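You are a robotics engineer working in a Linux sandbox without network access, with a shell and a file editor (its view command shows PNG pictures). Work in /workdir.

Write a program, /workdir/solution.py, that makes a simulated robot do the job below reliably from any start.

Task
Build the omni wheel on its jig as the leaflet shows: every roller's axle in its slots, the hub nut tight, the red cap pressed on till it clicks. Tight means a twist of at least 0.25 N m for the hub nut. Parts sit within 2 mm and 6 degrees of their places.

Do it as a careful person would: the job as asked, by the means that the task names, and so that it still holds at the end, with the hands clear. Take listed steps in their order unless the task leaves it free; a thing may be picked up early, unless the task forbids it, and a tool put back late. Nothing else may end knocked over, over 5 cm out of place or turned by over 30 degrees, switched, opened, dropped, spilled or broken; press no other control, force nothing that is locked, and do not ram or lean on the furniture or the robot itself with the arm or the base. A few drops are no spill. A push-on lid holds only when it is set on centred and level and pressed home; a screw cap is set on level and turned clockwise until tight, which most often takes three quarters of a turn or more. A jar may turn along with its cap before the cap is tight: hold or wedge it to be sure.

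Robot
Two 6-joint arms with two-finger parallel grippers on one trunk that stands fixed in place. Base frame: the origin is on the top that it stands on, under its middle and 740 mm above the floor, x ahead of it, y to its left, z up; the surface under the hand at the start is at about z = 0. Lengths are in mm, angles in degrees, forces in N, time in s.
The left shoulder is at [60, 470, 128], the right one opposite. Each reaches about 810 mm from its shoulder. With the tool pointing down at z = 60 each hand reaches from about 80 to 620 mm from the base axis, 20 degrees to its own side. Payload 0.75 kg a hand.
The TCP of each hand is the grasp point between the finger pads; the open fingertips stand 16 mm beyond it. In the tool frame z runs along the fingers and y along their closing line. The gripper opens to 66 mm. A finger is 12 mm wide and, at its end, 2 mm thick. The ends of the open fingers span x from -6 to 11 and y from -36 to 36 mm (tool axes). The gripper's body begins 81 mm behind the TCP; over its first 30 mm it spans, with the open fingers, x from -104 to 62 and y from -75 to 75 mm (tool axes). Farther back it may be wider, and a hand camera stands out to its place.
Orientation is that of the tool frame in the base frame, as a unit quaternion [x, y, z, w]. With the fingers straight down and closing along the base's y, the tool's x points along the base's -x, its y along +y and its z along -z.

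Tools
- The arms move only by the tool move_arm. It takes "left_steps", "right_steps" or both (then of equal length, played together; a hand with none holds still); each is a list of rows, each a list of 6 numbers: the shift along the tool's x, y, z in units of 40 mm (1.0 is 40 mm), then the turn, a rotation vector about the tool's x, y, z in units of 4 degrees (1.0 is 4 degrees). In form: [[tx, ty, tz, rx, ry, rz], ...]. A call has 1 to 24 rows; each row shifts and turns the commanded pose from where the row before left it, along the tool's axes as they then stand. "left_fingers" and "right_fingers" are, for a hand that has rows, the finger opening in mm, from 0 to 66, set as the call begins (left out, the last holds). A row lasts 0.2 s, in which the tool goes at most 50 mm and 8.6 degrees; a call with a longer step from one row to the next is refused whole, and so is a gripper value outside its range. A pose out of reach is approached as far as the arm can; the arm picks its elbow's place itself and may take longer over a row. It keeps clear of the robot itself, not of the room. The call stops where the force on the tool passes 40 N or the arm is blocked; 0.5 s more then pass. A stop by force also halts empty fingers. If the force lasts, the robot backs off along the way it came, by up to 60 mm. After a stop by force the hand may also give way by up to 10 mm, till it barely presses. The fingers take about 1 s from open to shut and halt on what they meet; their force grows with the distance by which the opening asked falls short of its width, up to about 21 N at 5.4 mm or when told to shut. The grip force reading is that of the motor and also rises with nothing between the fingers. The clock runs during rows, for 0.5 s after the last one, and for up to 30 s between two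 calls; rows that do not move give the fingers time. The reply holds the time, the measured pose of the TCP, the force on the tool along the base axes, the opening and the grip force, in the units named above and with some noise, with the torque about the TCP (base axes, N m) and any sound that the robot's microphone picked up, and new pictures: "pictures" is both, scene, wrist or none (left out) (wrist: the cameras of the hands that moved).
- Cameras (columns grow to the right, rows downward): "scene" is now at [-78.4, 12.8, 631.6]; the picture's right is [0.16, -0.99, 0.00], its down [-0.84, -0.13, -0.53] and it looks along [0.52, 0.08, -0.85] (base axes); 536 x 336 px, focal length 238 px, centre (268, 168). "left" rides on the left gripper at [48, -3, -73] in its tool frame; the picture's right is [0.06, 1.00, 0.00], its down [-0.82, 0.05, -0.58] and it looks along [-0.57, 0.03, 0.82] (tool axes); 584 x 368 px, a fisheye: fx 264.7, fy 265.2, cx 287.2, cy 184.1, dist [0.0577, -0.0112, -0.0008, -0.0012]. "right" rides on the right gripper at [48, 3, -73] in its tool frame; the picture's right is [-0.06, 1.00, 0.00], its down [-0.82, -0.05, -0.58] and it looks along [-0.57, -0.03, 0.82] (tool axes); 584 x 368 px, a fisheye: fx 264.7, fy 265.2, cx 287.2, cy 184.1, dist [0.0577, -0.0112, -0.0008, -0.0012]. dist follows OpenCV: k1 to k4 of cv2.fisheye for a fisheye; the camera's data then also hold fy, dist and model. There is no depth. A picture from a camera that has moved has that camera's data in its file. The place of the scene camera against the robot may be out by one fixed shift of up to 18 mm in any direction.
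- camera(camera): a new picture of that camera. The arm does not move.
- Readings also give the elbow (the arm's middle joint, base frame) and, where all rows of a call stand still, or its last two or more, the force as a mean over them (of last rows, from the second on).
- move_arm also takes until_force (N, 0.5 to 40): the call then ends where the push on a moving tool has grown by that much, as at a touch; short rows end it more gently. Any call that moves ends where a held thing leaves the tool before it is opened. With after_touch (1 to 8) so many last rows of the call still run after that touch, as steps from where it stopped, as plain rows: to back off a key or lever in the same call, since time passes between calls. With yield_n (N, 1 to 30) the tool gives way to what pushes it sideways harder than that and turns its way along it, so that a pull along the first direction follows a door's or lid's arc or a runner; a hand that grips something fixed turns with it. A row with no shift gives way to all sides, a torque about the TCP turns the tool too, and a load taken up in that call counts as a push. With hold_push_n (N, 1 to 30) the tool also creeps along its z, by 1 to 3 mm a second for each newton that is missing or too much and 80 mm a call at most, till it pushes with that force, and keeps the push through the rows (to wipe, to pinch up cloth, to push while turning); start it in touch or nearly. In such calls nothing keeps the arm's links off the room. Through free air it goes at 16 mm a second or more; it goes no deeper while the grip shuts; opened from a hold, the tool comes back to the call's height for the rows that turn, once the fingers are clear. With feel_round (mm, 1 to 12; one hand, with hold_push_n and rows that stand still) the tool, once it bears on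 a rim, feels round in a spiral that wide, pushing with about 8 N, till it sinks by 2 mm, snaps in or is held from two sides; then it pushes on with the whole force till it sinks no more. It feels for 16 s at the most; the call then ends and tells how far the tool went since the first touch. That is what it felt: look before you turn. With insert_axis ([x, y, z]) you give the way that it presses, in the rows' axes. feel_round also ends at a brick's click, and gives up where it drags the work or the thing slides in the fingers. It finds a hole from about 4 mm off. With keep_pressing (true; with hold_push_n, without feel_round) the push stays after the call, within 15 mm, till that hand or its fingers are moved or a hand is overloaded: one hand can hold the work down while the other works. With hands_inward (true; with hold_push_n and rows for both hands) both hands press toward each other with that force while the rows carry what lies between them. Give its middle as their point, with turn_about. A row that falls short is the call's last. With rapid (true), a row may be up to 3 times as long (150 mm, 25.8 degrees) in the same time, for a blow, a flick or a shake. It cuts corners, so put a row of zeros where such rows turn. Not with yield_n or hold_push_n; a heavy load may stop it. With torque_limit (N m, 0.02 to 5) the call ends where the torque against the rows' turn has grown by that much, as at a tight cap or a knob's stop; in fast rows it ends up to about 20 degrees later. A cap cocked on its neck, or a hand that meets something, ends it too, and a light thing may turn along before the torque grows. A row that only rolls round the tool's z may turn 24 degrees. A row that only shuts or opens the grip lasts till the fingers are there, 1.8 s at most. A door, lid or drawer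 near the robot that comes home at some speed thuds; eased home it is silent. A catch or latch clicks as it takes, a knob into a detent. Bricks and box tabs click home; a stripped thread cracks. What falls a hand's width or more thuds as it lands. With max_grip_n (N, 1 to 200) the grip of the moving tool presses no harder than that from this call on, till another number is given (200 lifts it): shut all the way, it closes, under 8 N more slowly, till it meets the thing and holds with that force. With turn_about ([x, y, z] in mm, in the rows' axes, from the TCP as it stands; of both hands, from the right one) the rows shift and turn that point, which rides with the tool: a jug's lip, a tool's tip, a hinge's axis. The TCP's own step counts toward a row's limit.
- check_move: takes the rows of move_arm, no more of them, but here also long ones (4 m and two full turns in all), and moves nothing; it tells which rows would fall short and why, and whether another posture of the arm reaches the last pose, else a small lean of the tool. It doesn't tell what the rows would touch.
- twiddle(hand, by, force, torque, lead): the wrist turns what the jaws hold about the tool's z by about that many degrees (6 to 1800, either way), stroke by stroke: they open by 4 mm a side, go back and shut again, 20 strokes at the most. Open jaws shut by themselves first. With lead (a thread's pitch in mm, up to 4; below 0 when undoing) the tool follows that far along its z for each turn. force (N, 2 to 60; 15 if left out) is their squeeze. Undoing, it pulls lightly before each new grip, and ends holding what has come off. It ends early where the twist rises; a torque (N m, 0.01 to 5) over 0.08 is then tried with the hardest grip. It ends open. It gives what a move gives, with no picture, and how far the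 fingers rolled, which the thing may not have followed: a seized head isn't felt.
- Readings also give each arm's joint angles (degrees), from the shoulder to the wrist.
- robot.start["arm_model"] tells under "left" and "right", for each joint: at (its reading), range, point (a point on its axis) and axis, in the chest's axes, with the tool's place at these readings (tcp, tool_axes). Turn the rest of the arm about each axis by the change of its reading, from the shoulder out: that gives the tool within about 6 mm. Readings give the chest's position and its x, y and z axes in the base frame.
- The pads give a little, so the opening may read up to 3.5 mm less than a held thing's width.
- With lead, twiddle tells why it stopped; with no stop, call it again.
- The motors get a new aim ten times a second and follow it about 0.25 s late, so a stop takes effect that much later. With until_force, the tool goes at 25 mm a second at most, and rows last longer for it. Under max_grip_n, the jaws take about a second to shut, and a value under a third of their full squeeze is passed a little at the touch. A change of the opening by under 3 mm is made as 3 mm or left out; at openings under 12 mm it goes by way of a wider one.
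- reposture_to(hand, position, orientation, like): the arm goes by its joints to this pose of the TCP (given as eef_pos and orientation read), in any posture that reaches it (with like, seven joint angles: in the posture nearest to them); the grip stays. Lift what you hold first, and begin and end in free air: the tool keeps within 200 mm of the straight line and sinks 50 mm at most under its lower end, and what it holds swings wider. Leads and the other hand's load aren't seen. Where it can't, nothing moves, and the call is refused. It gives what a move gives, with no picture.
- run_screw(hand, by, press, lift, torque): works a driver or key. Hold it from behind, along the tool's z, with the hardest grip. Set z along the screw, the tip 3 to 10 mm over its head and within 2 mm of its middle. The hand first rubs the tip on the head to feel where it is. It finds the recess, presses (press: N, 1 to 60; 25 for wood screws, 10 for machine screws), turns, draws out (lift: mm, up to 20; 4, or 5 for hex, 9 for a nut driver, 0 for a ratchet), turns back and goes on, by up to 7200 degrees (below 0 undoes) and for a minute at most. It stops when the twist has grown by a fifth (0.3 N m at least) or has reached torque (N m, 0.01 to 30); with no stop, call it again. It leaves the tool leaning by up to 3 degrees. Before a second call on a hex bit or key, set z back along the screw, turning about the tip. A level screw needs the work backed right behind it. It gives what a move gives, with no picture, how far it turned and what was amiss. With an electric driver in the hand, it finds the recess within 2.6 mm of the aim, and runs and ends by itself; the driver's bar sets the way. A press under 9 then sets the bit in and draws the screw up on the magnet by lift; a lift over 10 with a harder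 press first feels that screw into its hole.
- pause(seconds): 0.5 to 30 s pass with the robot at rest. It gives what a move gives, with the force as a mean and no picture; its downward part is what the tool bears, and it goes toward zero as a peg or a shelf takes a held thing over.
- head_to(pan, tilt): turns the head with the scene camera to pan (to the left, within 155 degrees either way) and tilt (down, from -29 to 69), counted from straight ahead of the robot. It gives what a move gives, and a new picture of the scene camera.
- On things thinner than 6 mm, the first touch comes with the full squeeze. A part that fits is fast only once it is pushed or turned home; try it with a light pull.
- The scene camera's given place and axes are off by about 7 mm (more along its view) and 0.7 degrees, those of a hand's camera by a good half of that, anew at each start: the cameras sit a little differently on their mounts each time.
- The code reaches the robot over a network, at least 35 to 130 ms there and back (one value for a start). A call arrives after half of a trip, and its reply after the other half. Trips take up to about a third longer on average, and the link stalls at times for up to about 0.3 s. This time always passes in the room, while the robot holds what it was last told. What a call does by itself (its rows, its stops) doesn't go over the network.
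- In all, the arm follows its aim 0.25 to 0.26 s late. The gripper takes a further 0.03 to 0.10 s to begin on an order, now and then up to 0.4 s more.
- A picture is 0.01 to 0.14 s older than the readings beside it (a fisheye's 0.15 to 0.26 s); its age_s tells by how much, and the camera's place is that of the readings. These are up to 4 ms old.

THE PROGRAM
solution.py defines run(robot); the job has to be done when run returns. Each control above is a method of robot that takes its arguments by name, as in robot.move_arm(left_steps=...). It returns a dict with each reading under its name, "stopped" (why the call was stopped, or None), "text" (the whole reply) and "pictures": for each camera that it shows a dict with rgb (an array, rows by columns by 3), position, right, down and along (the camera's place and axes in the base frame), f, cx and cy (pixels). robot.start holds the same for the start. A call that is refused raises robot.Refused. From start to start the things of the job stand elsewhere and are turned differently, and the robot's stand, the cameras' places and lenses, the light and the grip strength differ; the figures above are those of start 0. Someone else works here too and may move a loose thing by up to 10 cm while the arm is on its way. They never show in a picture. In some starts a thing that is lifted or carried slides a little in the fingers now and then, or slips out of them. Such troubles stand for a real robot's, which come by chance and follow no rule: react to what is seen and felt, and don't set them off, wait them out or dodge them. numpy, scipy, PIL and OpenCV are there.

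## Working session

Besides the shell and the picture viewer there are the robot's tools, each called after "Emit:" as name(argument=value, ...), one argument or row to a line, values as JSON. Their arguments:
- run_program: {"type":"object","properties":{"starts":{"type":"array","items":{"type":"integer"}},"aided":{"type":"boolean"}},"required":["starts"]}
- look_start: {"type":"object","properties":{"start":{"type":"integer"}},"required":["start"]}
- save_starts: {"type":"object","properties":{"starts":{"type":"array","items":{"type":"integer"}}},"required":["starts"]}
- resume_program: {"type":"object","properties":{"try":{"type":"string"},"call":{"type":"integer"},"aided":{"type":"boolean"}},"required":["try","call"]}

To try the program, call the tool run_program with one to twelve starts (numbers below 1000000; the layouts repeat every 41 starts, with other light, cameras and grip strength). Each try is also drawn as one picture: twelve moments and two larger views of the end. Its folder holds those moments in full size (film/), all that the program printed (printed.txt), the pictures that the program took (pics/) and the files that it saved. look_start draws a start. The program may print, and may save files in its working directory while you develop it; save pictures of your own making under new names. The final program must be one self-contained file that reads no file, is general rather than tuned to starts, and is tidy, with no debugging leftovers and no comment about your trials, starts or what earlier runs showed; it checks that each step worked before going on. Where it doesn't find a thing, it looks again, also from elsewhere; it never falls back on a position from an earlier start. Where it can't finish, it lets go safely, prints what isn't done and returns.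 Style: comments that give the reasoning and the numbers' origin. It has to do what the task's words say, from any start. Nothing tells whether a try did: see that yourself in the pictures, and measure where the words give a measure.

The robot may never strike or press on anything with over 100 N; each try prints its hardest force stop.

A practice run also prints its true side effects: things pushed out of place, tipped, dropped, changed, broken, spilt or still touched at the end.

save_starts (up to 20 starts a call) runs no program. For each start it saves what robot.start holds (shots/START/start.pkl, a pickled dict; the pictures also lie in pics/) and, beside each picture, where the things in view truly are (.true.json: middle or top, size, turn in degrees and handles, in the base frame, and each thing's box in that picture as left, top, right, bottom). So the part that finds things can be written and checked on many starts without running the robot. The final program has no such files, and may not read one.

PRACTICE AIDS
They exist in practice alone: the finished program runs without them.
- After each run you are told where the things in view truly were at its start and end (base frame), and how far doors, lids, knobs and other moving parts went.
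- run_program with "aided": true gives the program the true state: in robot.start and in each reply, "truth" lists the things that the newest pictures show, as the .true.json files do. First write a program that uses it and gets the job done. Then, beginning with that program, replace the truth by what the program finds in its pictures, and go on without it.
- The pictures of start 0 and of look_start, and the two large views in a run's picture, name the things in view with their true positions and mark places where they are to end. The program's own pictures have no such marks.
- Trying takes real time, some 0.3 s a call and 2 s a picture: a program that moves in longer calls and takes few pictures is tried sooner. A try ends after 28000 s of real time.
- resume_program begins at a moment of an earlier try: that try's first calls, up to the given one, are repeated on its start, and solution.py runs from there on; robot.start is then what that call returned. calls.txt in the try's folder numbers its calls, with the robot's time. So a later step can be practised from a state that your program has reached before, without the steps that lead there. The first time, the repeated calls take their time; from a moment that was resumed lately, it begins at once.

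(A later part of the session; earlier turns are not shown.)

```bash
cd /workdir; python3 - <<'E'
import json,glob,pickle
import numpy as np, cv2
img=np.full((800,1400,3),255,np.uint8)
col={'rubber roller':(0,0,0),'middle plate':(0,128,255),'cover plate':(255,0,0),'hub nut':(0,180,0),'thread cap':(0,0,255),'hub plate':(200,0,200),'roller rack':(150,150,150)}
def px(x,y): return int(700-y),int(700-x)
tilts=set()
for s in range(60):
    d={}
    for c in ['scene','left','right']:
        for t in json.load(open(f'shots/{s}/pics/000_{c}.true.json'))['things']:
            d[(t['name'],tuple(t['centre']))]=t
    for k,v in d.items():
        tilts.add((k[0],v['tilt'],k[1][2],tuple(v['size'])))
        if s<41: cv2.circle(img,px(*k[1][:2]),4,col[k[0]],-1)
    st=pickle.load(open(f'shots/{s}/start.pkl','rb'))
    print(s,len([k for k in d if k[0]=='rubber roller']),[(k[1],v['yaw']) for k,v in d.items() if k[0]=='hub plate'],[k[1][:2] for k in d if k[0]=='middle plate'],st['left_eef_pos'],st['right_eef_pos'],st['head pan, tilt'],st['arm_model']['left']['point'][1],st['chest position'])
print(tilts)
for y in (470,-470): cv2.circle(img,px(60,y),80,(0,0,0),1)
for x in range(0,700,100): cv2.line(img,px(x,-700),px(x,700),(220,220,220))
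for y in range(-700,700,100): cv2.line(img,px(-100,y),px(700,y),(220,220,220))
cv2.imwrite('v/a.png',img)
ims=[cv2.imread(f'shots/{s}/pics/000_scene.png') for s in range(1,13)]
cv2.imwrite('v/b.png',np.vstack([np.hstack(ims[i*3:i*3+3]) for i in range(4)]))
E
```

```text
0 10 [((298.0, 100.0, 66.0), -90.0)] [(465.0, 496.0)] [288.2, 206.4, 276.9] [288.6, -28.4, 248.9] [8.9, 58.1] [60.0, 470.0, 0.0] [0.1, 0.0, 127.7]
1 10 [((248.0, 100.0, 66.0), -90.0)] [(331.0, 410.0)] [298.4, 191.0, 289.4] [343.4, -87.7, 249.5] [7.1, 61.5] [60.0, 470.0, 0.0] [-0.0, 0.1, 127.9]
2 10 [((298.0, 100.0, 66.0), -90.0)] [(241.0, 519.0)] [319.4, 153.8, 249.6] [280.8, -72.9, 287.6] [22.7, 66.3] [60.0, 470.0, 0.0] [-0.1, 0.1, 128.1]
3 10 [((248.0, -50.0, 66.0), -90.0)] [(174.0, 305.0)] [329.1, 131.9, 249.5] [298.8, -190.4, 293.5] [-5.8, 60.0] [60.0, 470.0, 0.0] [-0.1, -0.1, 127.7]
4 10 [((298.0, 50.0, 66.0), -90.0)] [(275.0, 447.0)] [312.0, 168.1, 288.3] [280.7, -72.9, 270.6] [7.1, 57.3] [60.0, 470.0, 0.0] [-0.1, -0.0, 127.9]
5 10 [((248.0, 50.0, 66.0), -90.0)] [(74.0, 281.0)] [285.3, 211.3, 287.0] [343.7, -85.5, 249.0] [4.3, 58.7] [60.0, 470.0, 0.0] [0.1, -0.0, 128.1]
6 10 [((298.0, 100.0, 66.0), -90.0)] [(253.0, 484.0)] [325.0, 142.5, 249.7] [322.1, -146.8, 249.9] [13.3, 67.3] [60.0, 470.0, 0.0] [0.0, -0.1, 127.9]
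7 10 [((298.0, 0.0, 66.0), -90.0)] [(266.0, 406.0)] [324.4, 143.5, 250.2] [327.6, -135.5, 250.0] [7.1, 59.0] [60.0, 470.0, 0.0] [0.1, 0.1, 128.1]
8 10 [((298.0, 50.0, 66.0), -90.0)] [(320.0, 363.0)] [309.0, 173.4, 250.9] [343.3, -88.8, 249.1] [1.5, 61.3] [60.0, 470.0, 0.0] [-0.1, 0.1, 127.9]
9 10 [] [(262.0, 337.0)] [396.4, 469.0, 247.5] [372.1, -450.6, 251.5] [-4.0, 63.2] [60.0, 470.0, 0.0] [0.0, 0.1, 128.0]
10 10 [] [(332.0, 379.0)] [312.9, 167.6, 283.8] [315.4, -161.8, 271.6] [5.8, 63.5] [60.0, 470.0, 0.0] [0.1, -0.2, 128.0]
11 10 [((298.0, 50.0, 66.0), -90.0)] [(342.0, 481.0)] [330.2, 257.4, 251.6] [351.5, -50.2, 250.7] [15.2, 63.8] [60.0, 470.0, 0.0] [-0.1, 0.0, 128.1]
12 10 [((298.0, -100.0, 66.0), -90.0)] [(127.0, 264.0)] [300.5, 470.2, 325.7] [284.7, -420.0, 332.6] [-10.0, 55.5] [60.0, 470.0, 0.0] [-0.0, -0.1, 127.9]
13 10 [((298.0, 0.0, 66.0), -90.0)] [(215.0, 370.0)] [331.7, 125.4, 250.0] [272.5, -99.0, 294.4] [2.5, 61.0] [60.0, 470.0, 0.0] [0.0, 0.0, 128.0]
14 10 [((298.0, 0.0, 66.0), -90.0)] [(353.0, 409.0)] [345.0, 82.2, 248.5] [298.6, -191.4, 305.8] [2.2, 56.3] [60.0, 470.0, 0.0] [0.0, -0.1, 128.1]
15 10 [((298.0, -50.0, 66.0), -90.0)] [(226.0, 315.0)] [346.8, 73.7, 248.8] [306.9, -177.5, 251.0] [1.7, 62.5] [60.0, 470.0, 0.0] [-0.1, 0.1, 128.2]
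16 10 [((248.0, 50.0, 66.0), -90.0)] [(300.0, 373.0)] [336.0, 111.7, 250.3] [343.2, -240.2, 251.3] [-0.6, 56.6] [60.0, 470.0, 0.0] [-0.1, -0.1, 127.9]
17 10 [((298.0, 0.0, 66.0), -90.0)] [(208.0, 337.0)] [329.4, 131.2, 278.4] [328.4, -133.4, 250.2] [-8.1, 59.6] [60.0, 470.0, 0.0] [0.1, -0.0, 128.0]
18 10 [((298.0, 100.0, 66.0), -90.0)] [(382.0, 546.0)] [339.8, 102.0, 249.4] [315.9, -161.0, 250.6] [3.1, 58.2] [60.0, 470.0, 0.0] [-0.1, -0.0, 127.8]
19 10 [((298.0, 100.0, 66.0), -90.0)] [(232.0, 484.0)] [335.9, 113.3, 249.5] [313.3, -165.2, 250.5] [19.7, 61.6] [60.0, 470.0, 0.0] [-0.1, 0.1, 128.0]
20 10 [((298.0, 0.0, 66.0), -90.0)] [(219.0, 370.0)] [288.5, 30.5, 249.0] [299.5, -189.5, 251.1] [16.8, 68.2] [60.0, 470.0, 0.0] [0.1, 0.0, 128.1]
21 10 [((298.0, 0.0, 66.0), -90.0)] [(435.0, 381.0)] [285.1, 55.7, 279.7] [322.2, -146.7, 250.4] [-8.3, 60.1] [60.0, 470.0, 0.0] [0.1, 0.0, 127.7]
22 10 [((298.0, -100.0, 66.0), -90.0)] [(293.0, 265.0)] [300.6, 470.0, 326.7] [300.1, -292.6, 351.2] [-4.8, 57.8] [60.0, 470.0, 0.0] [-0.0, -0.1, 128.1]
23 10 [((298.0, 50.0, 66.0), -90.0)] [(445.0, 392.0)] [265.2, 117.8, 289.7] [330.2, -128.8, 249.8] [6.1, 61.6] [60.0, 470.0, 0.0] [-0.1, -0.0, 128.0]
24 10 [((248.0, 50.0, 66.0), -90.0)] [(268.0, 359.0)] [344.4, 238.0, 251.2] [287.3, -44.6, 276.0] [4.6, 58.0] [60.0, 470.0, 0.0] [-0.1, 0.2, 128.1]
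25 10 [((248.0, -50.0, 66.0), -90.0)] [(462.0, 342.0)] [287.0, 47.7, 287.8] [337.8, -247.2, 251.5] [-1.6, 63.4] [60.0, 470.0, 0.0] [0.0, 0.1, 127.9]
26 10 [((298.0, 0.0, 66.0), -90.0)] [(335.0, 328.0)] [338.2, 105.4, 249.7] [298.8, -190.5, 251.0] [-14.0, 60.9] [60.0, 470.0, 0.0] [0.1, 0.1, 128.0]
27 10 [((298.0, -100.0, 66.0), -90.0)] [(208.0, 321.0)] [290.0, 13.5, 248.1] [383.3, -275.8, 250.7] [-0.5, 52.4] [60.0, 470.0, 0.0] [-0.0, -0.1, 128.1]
28 10 [((298.0, 100.0, 66.0), -90.0)] [(267.0, 410.0)] [322.7, 147.0, 250.2] [326.6, -138.2, 270.4] [10.4, 53.7] [60.0, 470.0, 0.0] [-0.1, 0.0, 127.9]
29 10 [((298.0, 100.0, 66.0), -90.0)] [(385.0, 457.0)] [316.0, 160.2, 250.5] [332.6, -121.9, 249.6] [15.3, 54.8] [60.0, 470.0, 0.0] [-0.1, -0.0, 128.0]
30 10 [((298.0, 100.0, 66.0), -90.0)] [(316.0, 484.0)] [336.7, 248.5, 251.4] [289.6, -20.4, 249.1] [20.4, 61.7] [60.0, 470.0, 0.0] [-0.1, -0.1, 128.1]
31 10 [((298.0, -100.0, 66.0), -90.0)] [(177.0, 257.0)] [397.1, 470.6, 302.6] [258.3, -377.9, 307.5] [-11.5, 56.9] [60.0, 470.0, 0.0] [0.0, -0.0, 128.1]
32 10 [((298.0, 0.0, 66.0), -90.0)] [(255.0, 398.0)] [321.5, 149.3, 281.1] [325.9, -139.6, 283.1] [1.2, 56.2] [60.0, 470.0, 0.0] [0.1, 0.1, 128.0]
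33 10 [((298.0, 100.0, 66.0), -90.0)] [(246.0, 469.0)] [297.3, 192.9, 286.8] [349.9, -59.0, 248.8] [20.0, 63.3] [60.0, 470.0, 0.0] [0.1, -0.3, 128.1]
34 10 [((298.0, 0.0, 66.0), -90.0)] [(180.0, 298.0)] [342.9, 90.2, 249.7] [309.9, -170.8, 251.3] [-1.3, 60.8] [60.0, 470.0, 0.0] [0.1, -0.1, 128.0]
35 10 [((298.0, 0.0, 66.0), -90.0)] [(244.0, 387.0)] [276.4, 88.7, 274.9] [352.3, -226.1, 251.4] [1.0, 61.5] [60.0, 470.0, 0.0] [0.1, -0.1, 128.1]
36 10 [] [(287.0, 433.0)] [406.0, 330.1, 250.2] [349.9, -56.9, 248.0] [2.7, 62.9] [60.0, 470.0, 0.0] [-0.1, -0.0, 128.0]
37 10 [((298.0, 0.0, 66.0), -90.0)] [(302.0, 307.0)] [315.1, 162.1, 250.0] [329.6, -130.4, 250.2] [1.1, 54.8] [60.0, 470.0, 0.0] [-0.1, -0.0, 128.1]
38 10 [((298.0, 0.0, 66.0), -90.0)] [(246.0, 419.0)] [299.6, 190.1, 297.1] [287.7, -38.1, 248.8] [6.7, 62.0] [60.0, 470.0, 0.0] [0.0, -0.1, 128.2]
39 10 [((298.0, 0.0, 66.0), -90.0)] [(273.0, 394.0)] [327.7, 134.6, 250.4] [327.1, -135.3, 250.3] [-0.4, 61.8] [60.0, 470.0, 0.0] [0.2, 0.1, 128.0]
40 10 [] [(290.0, 380.0)] [395.9, 470.5, 246.7] [399.6, -405.9, 251.2] [9.5, 64.2] [60.0, 470.0, 0.0] [0.1, -0.1, 128.0]
41 10 [((298.0, 100.0, 66.0), -90.0)] [(465.0, 496.0)] [288.8, 205.8, 307.3] [342.1, -91.7, 249.3] [8.8, 58.5] [60.0, 470.0, 0.0] [0.1, 0.0, 128.0]
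42 10 [((248.0, 100.0, 66.0), -90.0)] [(331.0, 410.0)] [290.3, 204.0, 303.5] [350.7, -55.3, 249.0] [4.1, 62.0] [60.0, 470.0, 0.0] [-0.2, 0.1, 128.1]
43 10 [] [(241.0, 519.0)] [348.4, 232.8, 250.4] [331.4, -124.0, 250.0] [11.9, 65.3] [60.0, 470.0, 0.0] [0.1, -0.1, 128.2]
44 10 [((248.0, -50.0, 66.0), -90.0)] [(174.0, 305.0)] [343.2, 89.8, 248.5] [314.6, -162.6, 293.9] [-7.5, 59.0] [60.0, 470.0, 0.0] [0.1, -0.2, 128.0]
45 10 [((298.0, 50.0, 66.0), -90.0)] [(275.0, 447.0)] [318.1, 156.8, 250.3] [274.2, -94.9, 282.5] [7.4, 58.2] [60.0, 470.0, 0.0] [0.1, -0.1, 127.9]
46 10 [((248.0, 50.0, 66.0), -90.0)] [(74.0, 281.0)] [307.1, 177.7, 250.6] [347.2, -71.7, 249.1] [6.4, 65.8] [60.0, 470.0, 0.0] [0.1, -0.0, 127.9]
47 10 [((298.0, 100.0, 66.0), -90.0)] [(253.0, 484.0)] [306.4, 179.2, 280.2] [339.4, -100.4, 248.6] [11.4, 62.3] [60.0, 470.0, 0.0] [0.0, 0.2, 127.9]
48 10 [((298.0, 0.0, 66.0), -90.0)] [(266.0, 406.0)] [312.7, 166.9, 250.4] [337.3, -108.6, 249.7] [3.3, 53.4] [60.0, 470.0, 0.0] [-0.1, 0.2, 127.9]
49 10 [((298.0, 50.0, 66.0), -90.0)] [(320.0, 363.0)] [302.7, 184.0, 251.2] [331.4, -125.7, 249.8] [9.5, 61.1] [60.0, 470.0, 0.0] [-0.1, 0.0, 128.2]
50 10 [((248.0, -50.0, 66.0), -90.0)] [(262.0, 337.0)] [396.3, 469.8, 247.8] [333.5, -319.0, 251.5] [3.2, 55.6] [60.0, 470.0, 0.0] [-0.1, -0.0, 128.0]
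51 10 [((298.0, 0.0, 66.0), -90.0)] [(332.0, 379.0)] [338.5, 105.5, 249.7] [316.8, -158.7, 250.7] [2.5, 62.3] [60.0, 470.0, 0.0] [0.0, -0.1, 128.1]
52 10 [((298.0, 50.0, 66.0), -90.0)] [(342.0, 480.0)] [299.1, 293.4, 345.3] [289.4, -22.2, 249.5] [9.0, 59.0] [60.0, 470.0, 0.0] [0.0, 0.1, 127.9]
53 10 [((298.0, -100.0, 66.0), -90.0)] [(127.0, 264.0)] [300.4, 470.3, 325.4] [298.4, -398.6, 329.7] [-5.5, 60.4] [60.0, 470.0, 0.0] [0.0, 0.0, 127.8]
54 10 [] [(215.0, 370.0)] [321.6, 148.8, 250.5] [318.5, -155.5, 250.4] [4.8, 58.9] [60.0, 470.0, 0.0] [-0.0, 0.0, 128.1]
55 10 [((298.0, 0.0, 66.0), -90.0)] [(353.0, 409.0)] [277.0, 87.1, 284.7] [312.4, -167.5, 251.0] [-1.0, 57.5] [60.0, 470.0, 0.0] [-0.0, -0.0, 128.1]
56 10 [((298.0, -50.0, 66.0), -90.0)] [(226.0, 315.0)] [288.4, 32.8, 249.1] [366.2, -263.5, 250.9] [-4.9, 55.1] [60.0, 470.0, 0.0] [0.0, 0.0, 128.0]
57 10 [((248.0, 50.0, 66.0), -90.0)] [(300.0, 373.0)] [332.8, 121.6, 250.4] [303.0, -184.2, 251.1] [9.5, 60.0] [60.0, 470.0, 0.0] [-0.1, 0.2, 127.8]
58 10 [((298.0, 0.0, 66.0), -90.0)] [(208.0, 337.0)] [312.0, 168.1, 250.6] [333.7, -119.7, 250.2] [12.1, 64.0] [60.0, 470.0, 0.0] [0.2, 0.0, 127.9]
59 10 [((298.0, 100.0, 66.0), -90.0)] [(382.0, 546.0)] [275.8, 90.9, 280.0] [320.3, -151.5, 288.7] [4.6, 56.4] [60.0, 470.0, 0.0] [-0.1, 0.1, 128.2]
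{('rubber roller', 56, 16.0, (50.0, 24.0, 24.0)), ('rubber roller', 63, 13.0, (50.0, 24.0, 24.0)), ('cover plate', 0, 9.0, (123.0, 119.0, 19.0)), ('rubber roller', 11, 12.0, (50.0, 24.0, 24.0)), ('rubber roller', 34, 12.0, (50.0, 24.0, 24.0)), ('rubber roller', 82, 15.0, (50.0, 24.0, 24.0)), ('middle plate', 0, 18.0, (123.0, 123.0, 36.0)), ('rubber roller', 108, 12.0, (50.0, 24.0, 24.0)), ('rubber roller', 78, 12.0, (50.0, 24.0, 24.0)), ('rubber roller', 147, 12.0, (50.0, 24.0, 24.0)), ('roller rack', 0, 10.0, (64.0, 244.0, 20.0)), ('rubber roller', 0, 16.0, (50.0, 24.0, 24.0)), ('thread cap', 0, 7.0, (18.0, 18.0, 14.0)), ('hub nut', 0, 6.0, (38.0, 38.0, 12.0)), ('rubber roller', 0, 12.0, (50.0, 24.0, 24.0)), ('hub plate', 0, 66.0, (122.0, 119.0, 95.0))}
```

View /workdir/v/a.png

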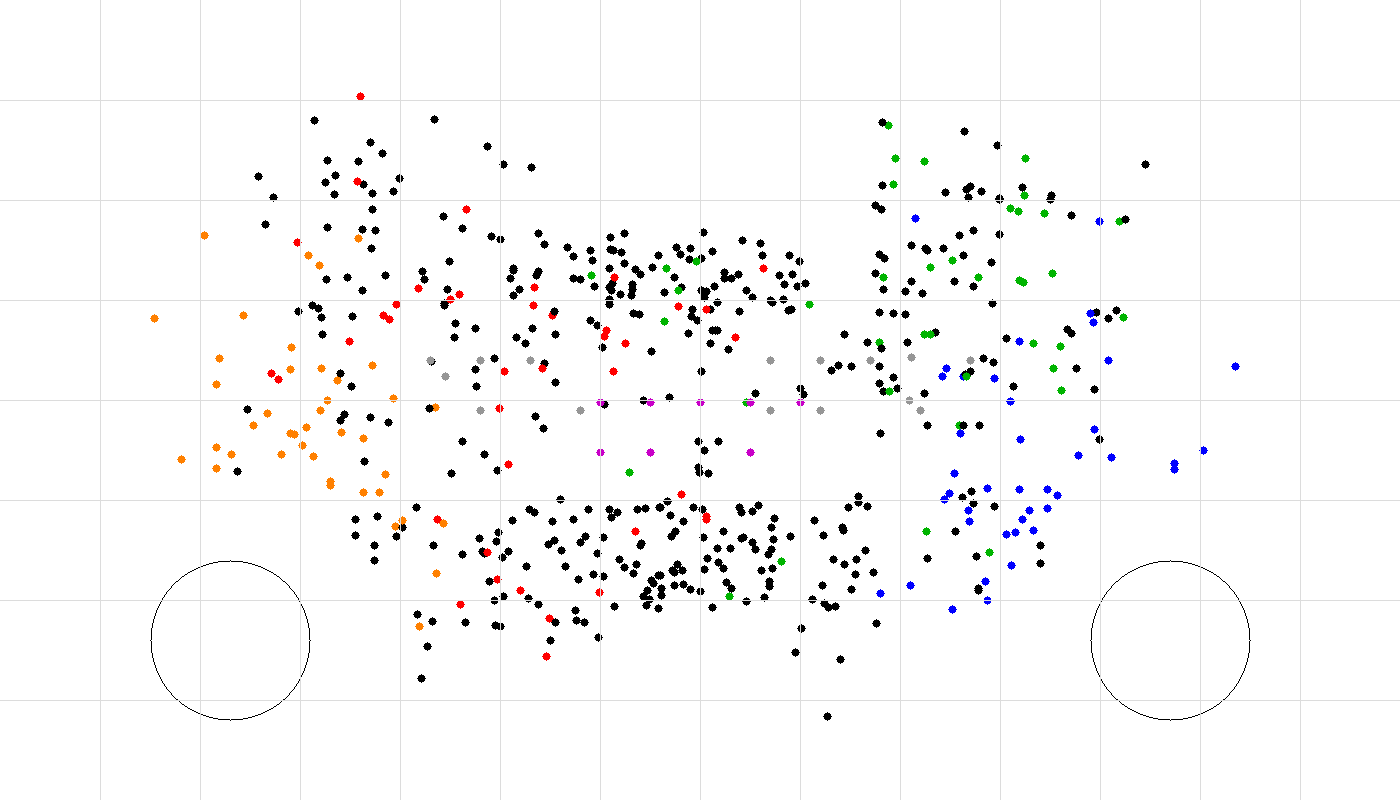

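View /workdir/v/b.png

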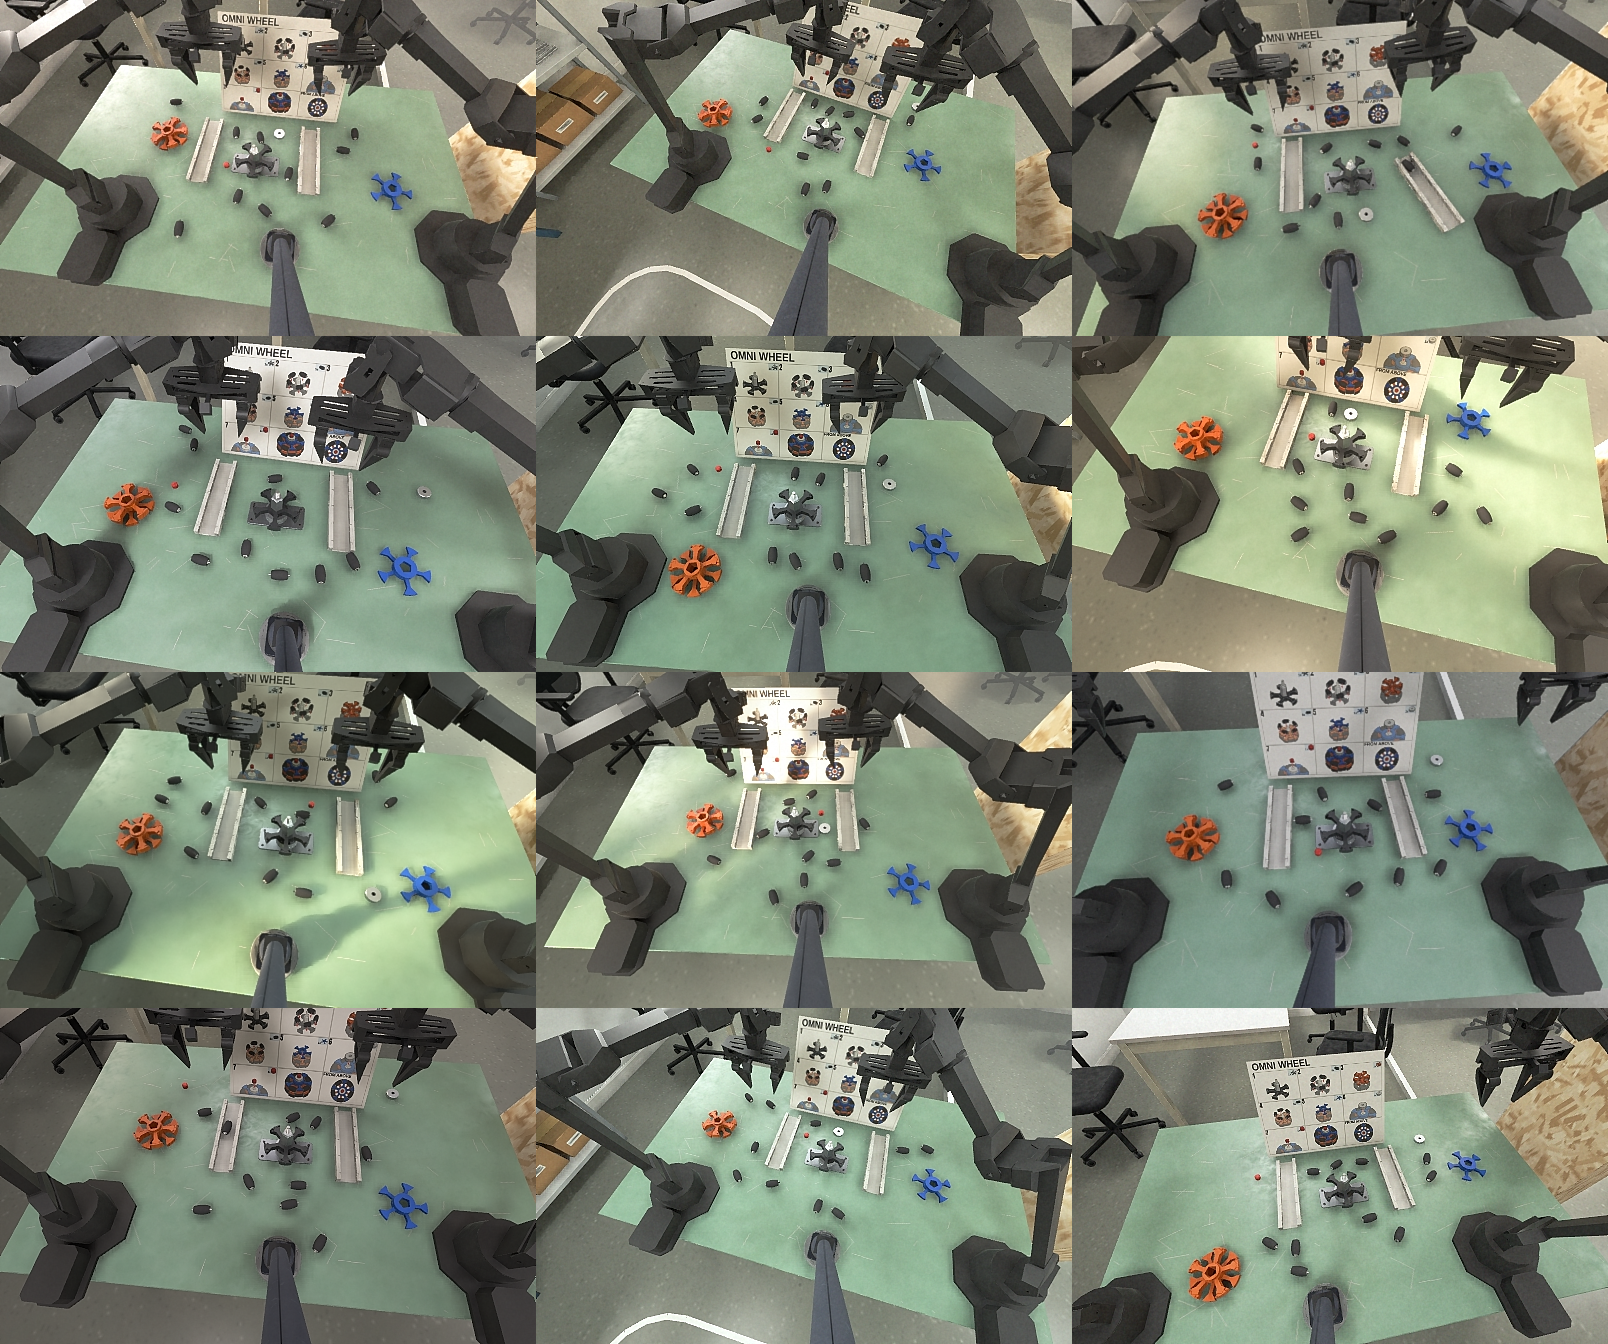

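```bash
cd /workdir; cat > base.py <<'E'
import numpy as np, pickle, os, time
from scipy.spatial.transform import Rotation as Rot
def rv(v): return Rot.from_rotvec(np.radians(v)).as_matrix()
def down(yaw=0,pitch=0,roll=0):
    return rv([0,0,yaw])@np.diag([-1.,1,-1])@rv([0,pitch,0])@rv([roll,0,0])
class Bot:
    def __init__(s,robot):
        s.r=robot; s.last=robot.start; s.log=[('start',{},robot.start)]
        s.cmd={h:s.pose(h) for h in('left','right')}
    def pose(s,h): return np.array(s.last[h+'_eef_pos'],float),Rot.from_quat(s.last[h+'_orientation']).as_matrix()
    def call(s,name,**k):
        r=getattr(s.r,name)(**k); s.log.append((name,k,r))
        if 'left_eef_pos' in r or 'right_eef_pos' in r: s.last={**s.last,**r}
        return r
    def rows(s,h,p,R,step=30,turn=7):
        p0,R0=s.cmd[h]; w=Rot.from_matrix(R0.T@R).as_rotvec()
        n=int(max(1,np.ceil(np.linalg.norm(p-p0)/step),np.ceil(np.degrees(np.linalg.norm(w))/turn)))
        out=[]
        for i in range(n):
            Ri=R0@Rot.from_rotvec(w*i/n).as_matrix()
            out.append(list(Ri.T@(p-p0)/n/40)+list(np.degrees(w)/n/4))
        return out
    def go(s,h,p,R=None,step=30,turn=7,hold=0,**k):
        p=np.array(p,float); R=s.cmd[h][1] if R is None else R
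        rows=s.rows(h,p,R,step,turn)+[[0]*6]*hold
        pics=k.pop('pictures',None)
        for i in range(0,len(rows),24):
            kk=dict(k)
            if pics and i+24>=len(rows): kk['pictures']=pics
            r=s.call('move_arm',**{h+'_steps':[[float(x) for x in q] for q in rows[i:i+24]]},**kk)
            if r['stopped']: print('STOP',r['stopped']); break
        s.cmd[h]=(p,R); return r
    def err(s,h):
        p,R=s.pose(h); return np.round(p-s.cmd[h][0],1),np.round(np.degrees(Rot.from_matrix(R@s.cmd[h][1].T).as_rotvec()),1)
    def save(s): pickle.dump(s.log,open('log.pkl','wb'))
E
cat > e1.py <<'E'
def run(robot):
    print(os.getcwd(),os.listdir('.'))
    b=Bot(robot)
    t0=time.time()
    r=b.go('right',[300,-350,250],down(30)); print(r['text']); print(r.keys())
    h='left'
    hub=np.array([298,100,0])
    for yaw,d,z,pitch in [(0,0,170,0),(0,-30,140,0),(-36,-30,140,0),(-72,-30,140,0),(-108,-30,140,0),(-144,-30,140,0),(36,-30,140,0),(72,-30,140,0),(-60,40,150,-25),(-60,-70,90,20),(-60,-70,70,0),(-24,-70,70,0),(12,-70,70,0)]:
        p=hub+rv([0,0,yaw])@[d,0,z]
        r=b.go(h,p,down(yaw,pitch),hold=2,pictures='wrist')
        print(yaw,d,z,b.err(h),r['left_force'],r['left_joint angles'],r['t'],time.time()-t0)
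    b.go(h,b.cmd[h][0]+[0,0,100])
    b.go(h,[298,130,170],down(-50))
    for ax in range(3):
        for sg in (1,1,1,1,1,1,-1,-1,-1,-1,-1,-1,-1,-1):
            d=np.zeros(3); d[ax]=sg*1.0
            r=b.go(h,b.cmd[h][0]+d)
            print(ax,sg,b.pose(h)[0],b.err(h),r['left_force'],r['left_joint angles'])
    print(time.time()-t0)
    for p,yaw,pitch in [([465,496,70],0,0),([430,496,70],0,0),([465,530,70],-60,0),([465,470,70],60,0),([490,496,100],0,-25),([380,496,50],0,25),([292,201,60],-40,0),([180,188,50],-50,0),([180,188,50],-140,0)]:
        if np.linalg.norm(np.array(p)-b.cmd[h][0])>120:
            b.go(h,b.cmd[h][0]*[1,1,0]+[0,0,170]); b.go(h,np.array(p)*[1,1,0]+[0,0,170],down(yaw,pitch))
        r=b.go(h,p,down(yaw,pitch),hold=2,pictures='wrist')
        print(p,b.err(h),r['left_force'],r['left_joint angles'],r['t'],time.time()-t0)
    b.go(h,[250,300,200],down(-40))
    h='right'
    for p,yaw,pitch in [([201,-244,60],60,0),([180,-270,60],60,0),([180,-244,60],0,0),([201,-270,60],120,0),([210,-230,90],60,-25),([160,-310,45],60,25),([510,-193,50],30,0),([470,-220,35],30,25)]:
        if np.linalg.norm(np.array(p)-b.cmd[h][0])>120:
            b.go(h,b.cmd[h][0]*[1,1,0]+[0,0,170]); b.go(h,np.array(p)*[1,1,0]+[0,0,170],down(yaw,pitch))
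        r=b.go(h,p,down(yaw,pitch),hold=2,pictures='wrist')
        print(p,b.err(h),r['right_force'],r['right_joint angles'],r['t'],time.time()-t0)
    print(r.get('truth'))
    b.save()
E
cat base.py e1.py > solution.py
```

```text
(no output)
```

Emit:
run_program(
  starts=[0],
  aided=true,
)

```text
start 0: the program ran to its end; ended at 137 s after 87 calls; force stops 0; side effects: none; picture: runs/005_start0/film.png
truly, at the start (base frame, mm): rubber roller middle [140.0, 326.0, 12.0], turned -132.0 degrees; rubber roller middle [132.0, -23.0, 12.0], turned 171.0 degrees; rubber roller middle [180.0, 188.0, 12.0], turned -50.0 degrees; rubber roller middle [126.0, 107.0, 12.0], turned 104.0 degrees; rubber roller middle [456.0, 156.0, 12.0], turned -92.0 degrees; rubber roller middle [445.0, 42.0, 12.0], turned -78.0 degrees; rubber roller middle [259.0, 2.0, 12.0], turned 170.0 degrees; rubber roller middle [386.0, -205.0, 12.0], turned 171.0 degrees; rubber roller middle [405.0, 187.0, 12.0], turned 119.0 degrees; rubber roller middle [387.0, 67.0, 12.0], turned 96.0 degrees; middle plate middle [465.0, 496.0, 18.0], turned -142.0 degrees; cover plate middle [201.0, -244.0, 9.0], turned -140.0 degrees; hub nut middle [516.0, -193.0, 6.0], turned -17.0 degrees; thread cap middle [292.0, 201.0, 7.0], turned -89.0 degrees; hub plate middle [298.0, 100.0, 66.0], turned -90.0 degrees; roller rack middle [340.0, -70.0, 10.0], turned -90.0 degrees
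truly, at the end (base frame, mm): rubber roller middle [140.0, 326.0, 12.0], turned -132.0 degrees; rubber roller middle [132.0, -23.0, 12.0], turned 171.0 degrees; rubber roller middle [180.0, 188.0, 12.0], turned -50.0 degrees; rubber roller middle [126.0, 107.0, 12.0], turned 104.0 degrees; rubber roller middle [456.0, 156.0, 12.0], turned -92.0 degrees; rubber roller middle [445.0, 42.0, 12.0], turned -78.0 degrees; rubber roller middle [259.0, 2.0, 12.0], turned 170.0 degrees; rubber roller middle [386.0, -205.0, 12.0], turned 171.0 degrees; rubber roller middle [405.0, 187.0, 12.0], turned 119.0 degrees; rubber roller middle [387.0, 67.0, 12.0], turned 96.0 degrees; middle plate middle [465.0, 496.0, 18.0], turned -142.0 degrees; cover plate middle [201.0, -244.0, 9.0], turned -140.0 degrees; hub nut middle [516.0, -193.0, 6.0], turned -17.0 degrees; thread cap middle [292.0, 201.0, 7.0], turned -89.0 degrees; roller rack middle [340.0, -70.0, 10.0], turned -90.0 degrees; roller rack middle [340.0, 270.0, 10.0], turned -90.0 degrees
(array([2.3, 1. , 8.6]), array([ 0.9, -0.3,  0.4])) [0.8, 0.3, 1.9] [31.4, 39.1, 0.0, 63.5, 0.6, 76.8, 0.8] 135.0 102.98374009132385
[470, -220, 35] (array([0. , 2.9, 4.6]), array([ 0.7, -0.1, -0.1])) [-10.1, -5.1, -1.4] [31.2, 50.5, 0.0, 49.5, 1.2, 104.6, 1.1] 136.8 104.80553603172302
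[{'name': 'rubber roller', 'centre': [140.0, 326.0, 12.0], 'size': [50.0, 24.0, 24.0], 'yaw': -132.0, 'tilt': 0, 'foot_top_z': [0.0, 24.0]}, {'name': 'rubber roller', 'centre': [132.0, -23.0, 12.0], 'size': [50.0, 24.0, 24.0], 'yaw': 171.0, 'tilt': 0, 'foot_top_z': [0.0, 24.0]}, {'name': 'rubber roller', 'centre': [180.0, 188.0, 12.0], 'size': [50.0, 24.0, 24.0], 'yaw': -50.0, 'tilt': 0, 'foot_top_z': [0.0, 24.0]}, {'name': 'rubber roller', 'centre': [126.0, 107.0, 12.0], 'size': [50.0, 24.0, 24.0], 'yaw': 104.0, 'tilt': 0, 'foot_top_z': [0.0, 24.0]}, {'name': 'rubber roller', 'centre': [456.0, 156.0, 12.0], 'size': [50.0, 24.0, 24.0], 'yaw': -92.0, 'tilt': 0, 'foot_top_z': [0.0, 24.0]}, {'name': 'rubber roller', 'centre': [445.0, 42.0, 12.0], 'size': [50.0, 24.0, 24.0], 'yaw': -78.0, 'tilt': 0, 'foot_top_z': [0.0, 24.0]}, {'name': 'rubber roller', 'centre': [259.0, 2.0, 12.0], 'size': [50.0, 24.0, 24.0], 'yaw': 170.0, 'tilt': 0, 'foot_top_z': [0.0, 24.0]}, {'name': 'rubber roller', 'centre': [386.0, -205.0, 12.0], 'size': [50.0, 24.0, 24.0], 'yaw': 171.0, 'tilt': 0, 'foot_top_z': [0.0, 24.0]}, {'name': 'rubber roller', 'centre': [405.0, 187.0, 12.0], 'size': [50.0, 24.0, 24.0], 'yaw': 119.0, 'tilt': 0, 'foot_top_z': [0.0, 24.0]}, {'name': 'rubber roller', 'centre': [387.0, 67.0, 12.0], 'size': [50.0, 24.0, 24.0], 'yaw': 96.0, 'tilt': 0, 'foot_top_z': [0.0, 24.0]}, {'name': 'middle plate', 'centre': [465.0, 496.0, 18.0], 'size': [123.0, 123.0, 36.0], 'yaw': -142.0, 'tilt': 0, 'foot_top_z': [0.0, 36.0]}, {'name': 'cover plate', 'centre': [201.0, -244.0, 9.0], 'size': [123.0, 119.0, 19.0], 'yaw': -140.0, 'tilt': 0, 'foot_top_z': [0.0, 19.0]}, {'name': 'hub nut', 'centre': [516.0, -193.0, 6.0], 'size': [38.0, 38.0, 12.0], 'yaw': -17.0, 'tilt': 0, 'foot_top_z': [0.0, 12.0]},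 {'name': 'thread cap', 'centre': [292.0, 201.0, 7.0], 'size': [18.0, 18.0, 14.0], 'yaw': -89.0, 'tilt': 0, 'foot_top_z': [0.0, 14.0]}, {'name': 'roller rack', 'centre': [340.0, -70.0, 10.0], 'size': [64.0, 244.0, 20.0], 'yaw': -90.0, 'tilt': 0, 'foot_top_z': [0.0, 20.0]}, {'name': 'roller rack', 'centre': [340.0, 270.0, 10.0], 'size': [64.0, 244.0, 20.0], 'yaw': -90.0, 'tilt': 0, 'foot_top_z': [0.0, 20.0]}]
```

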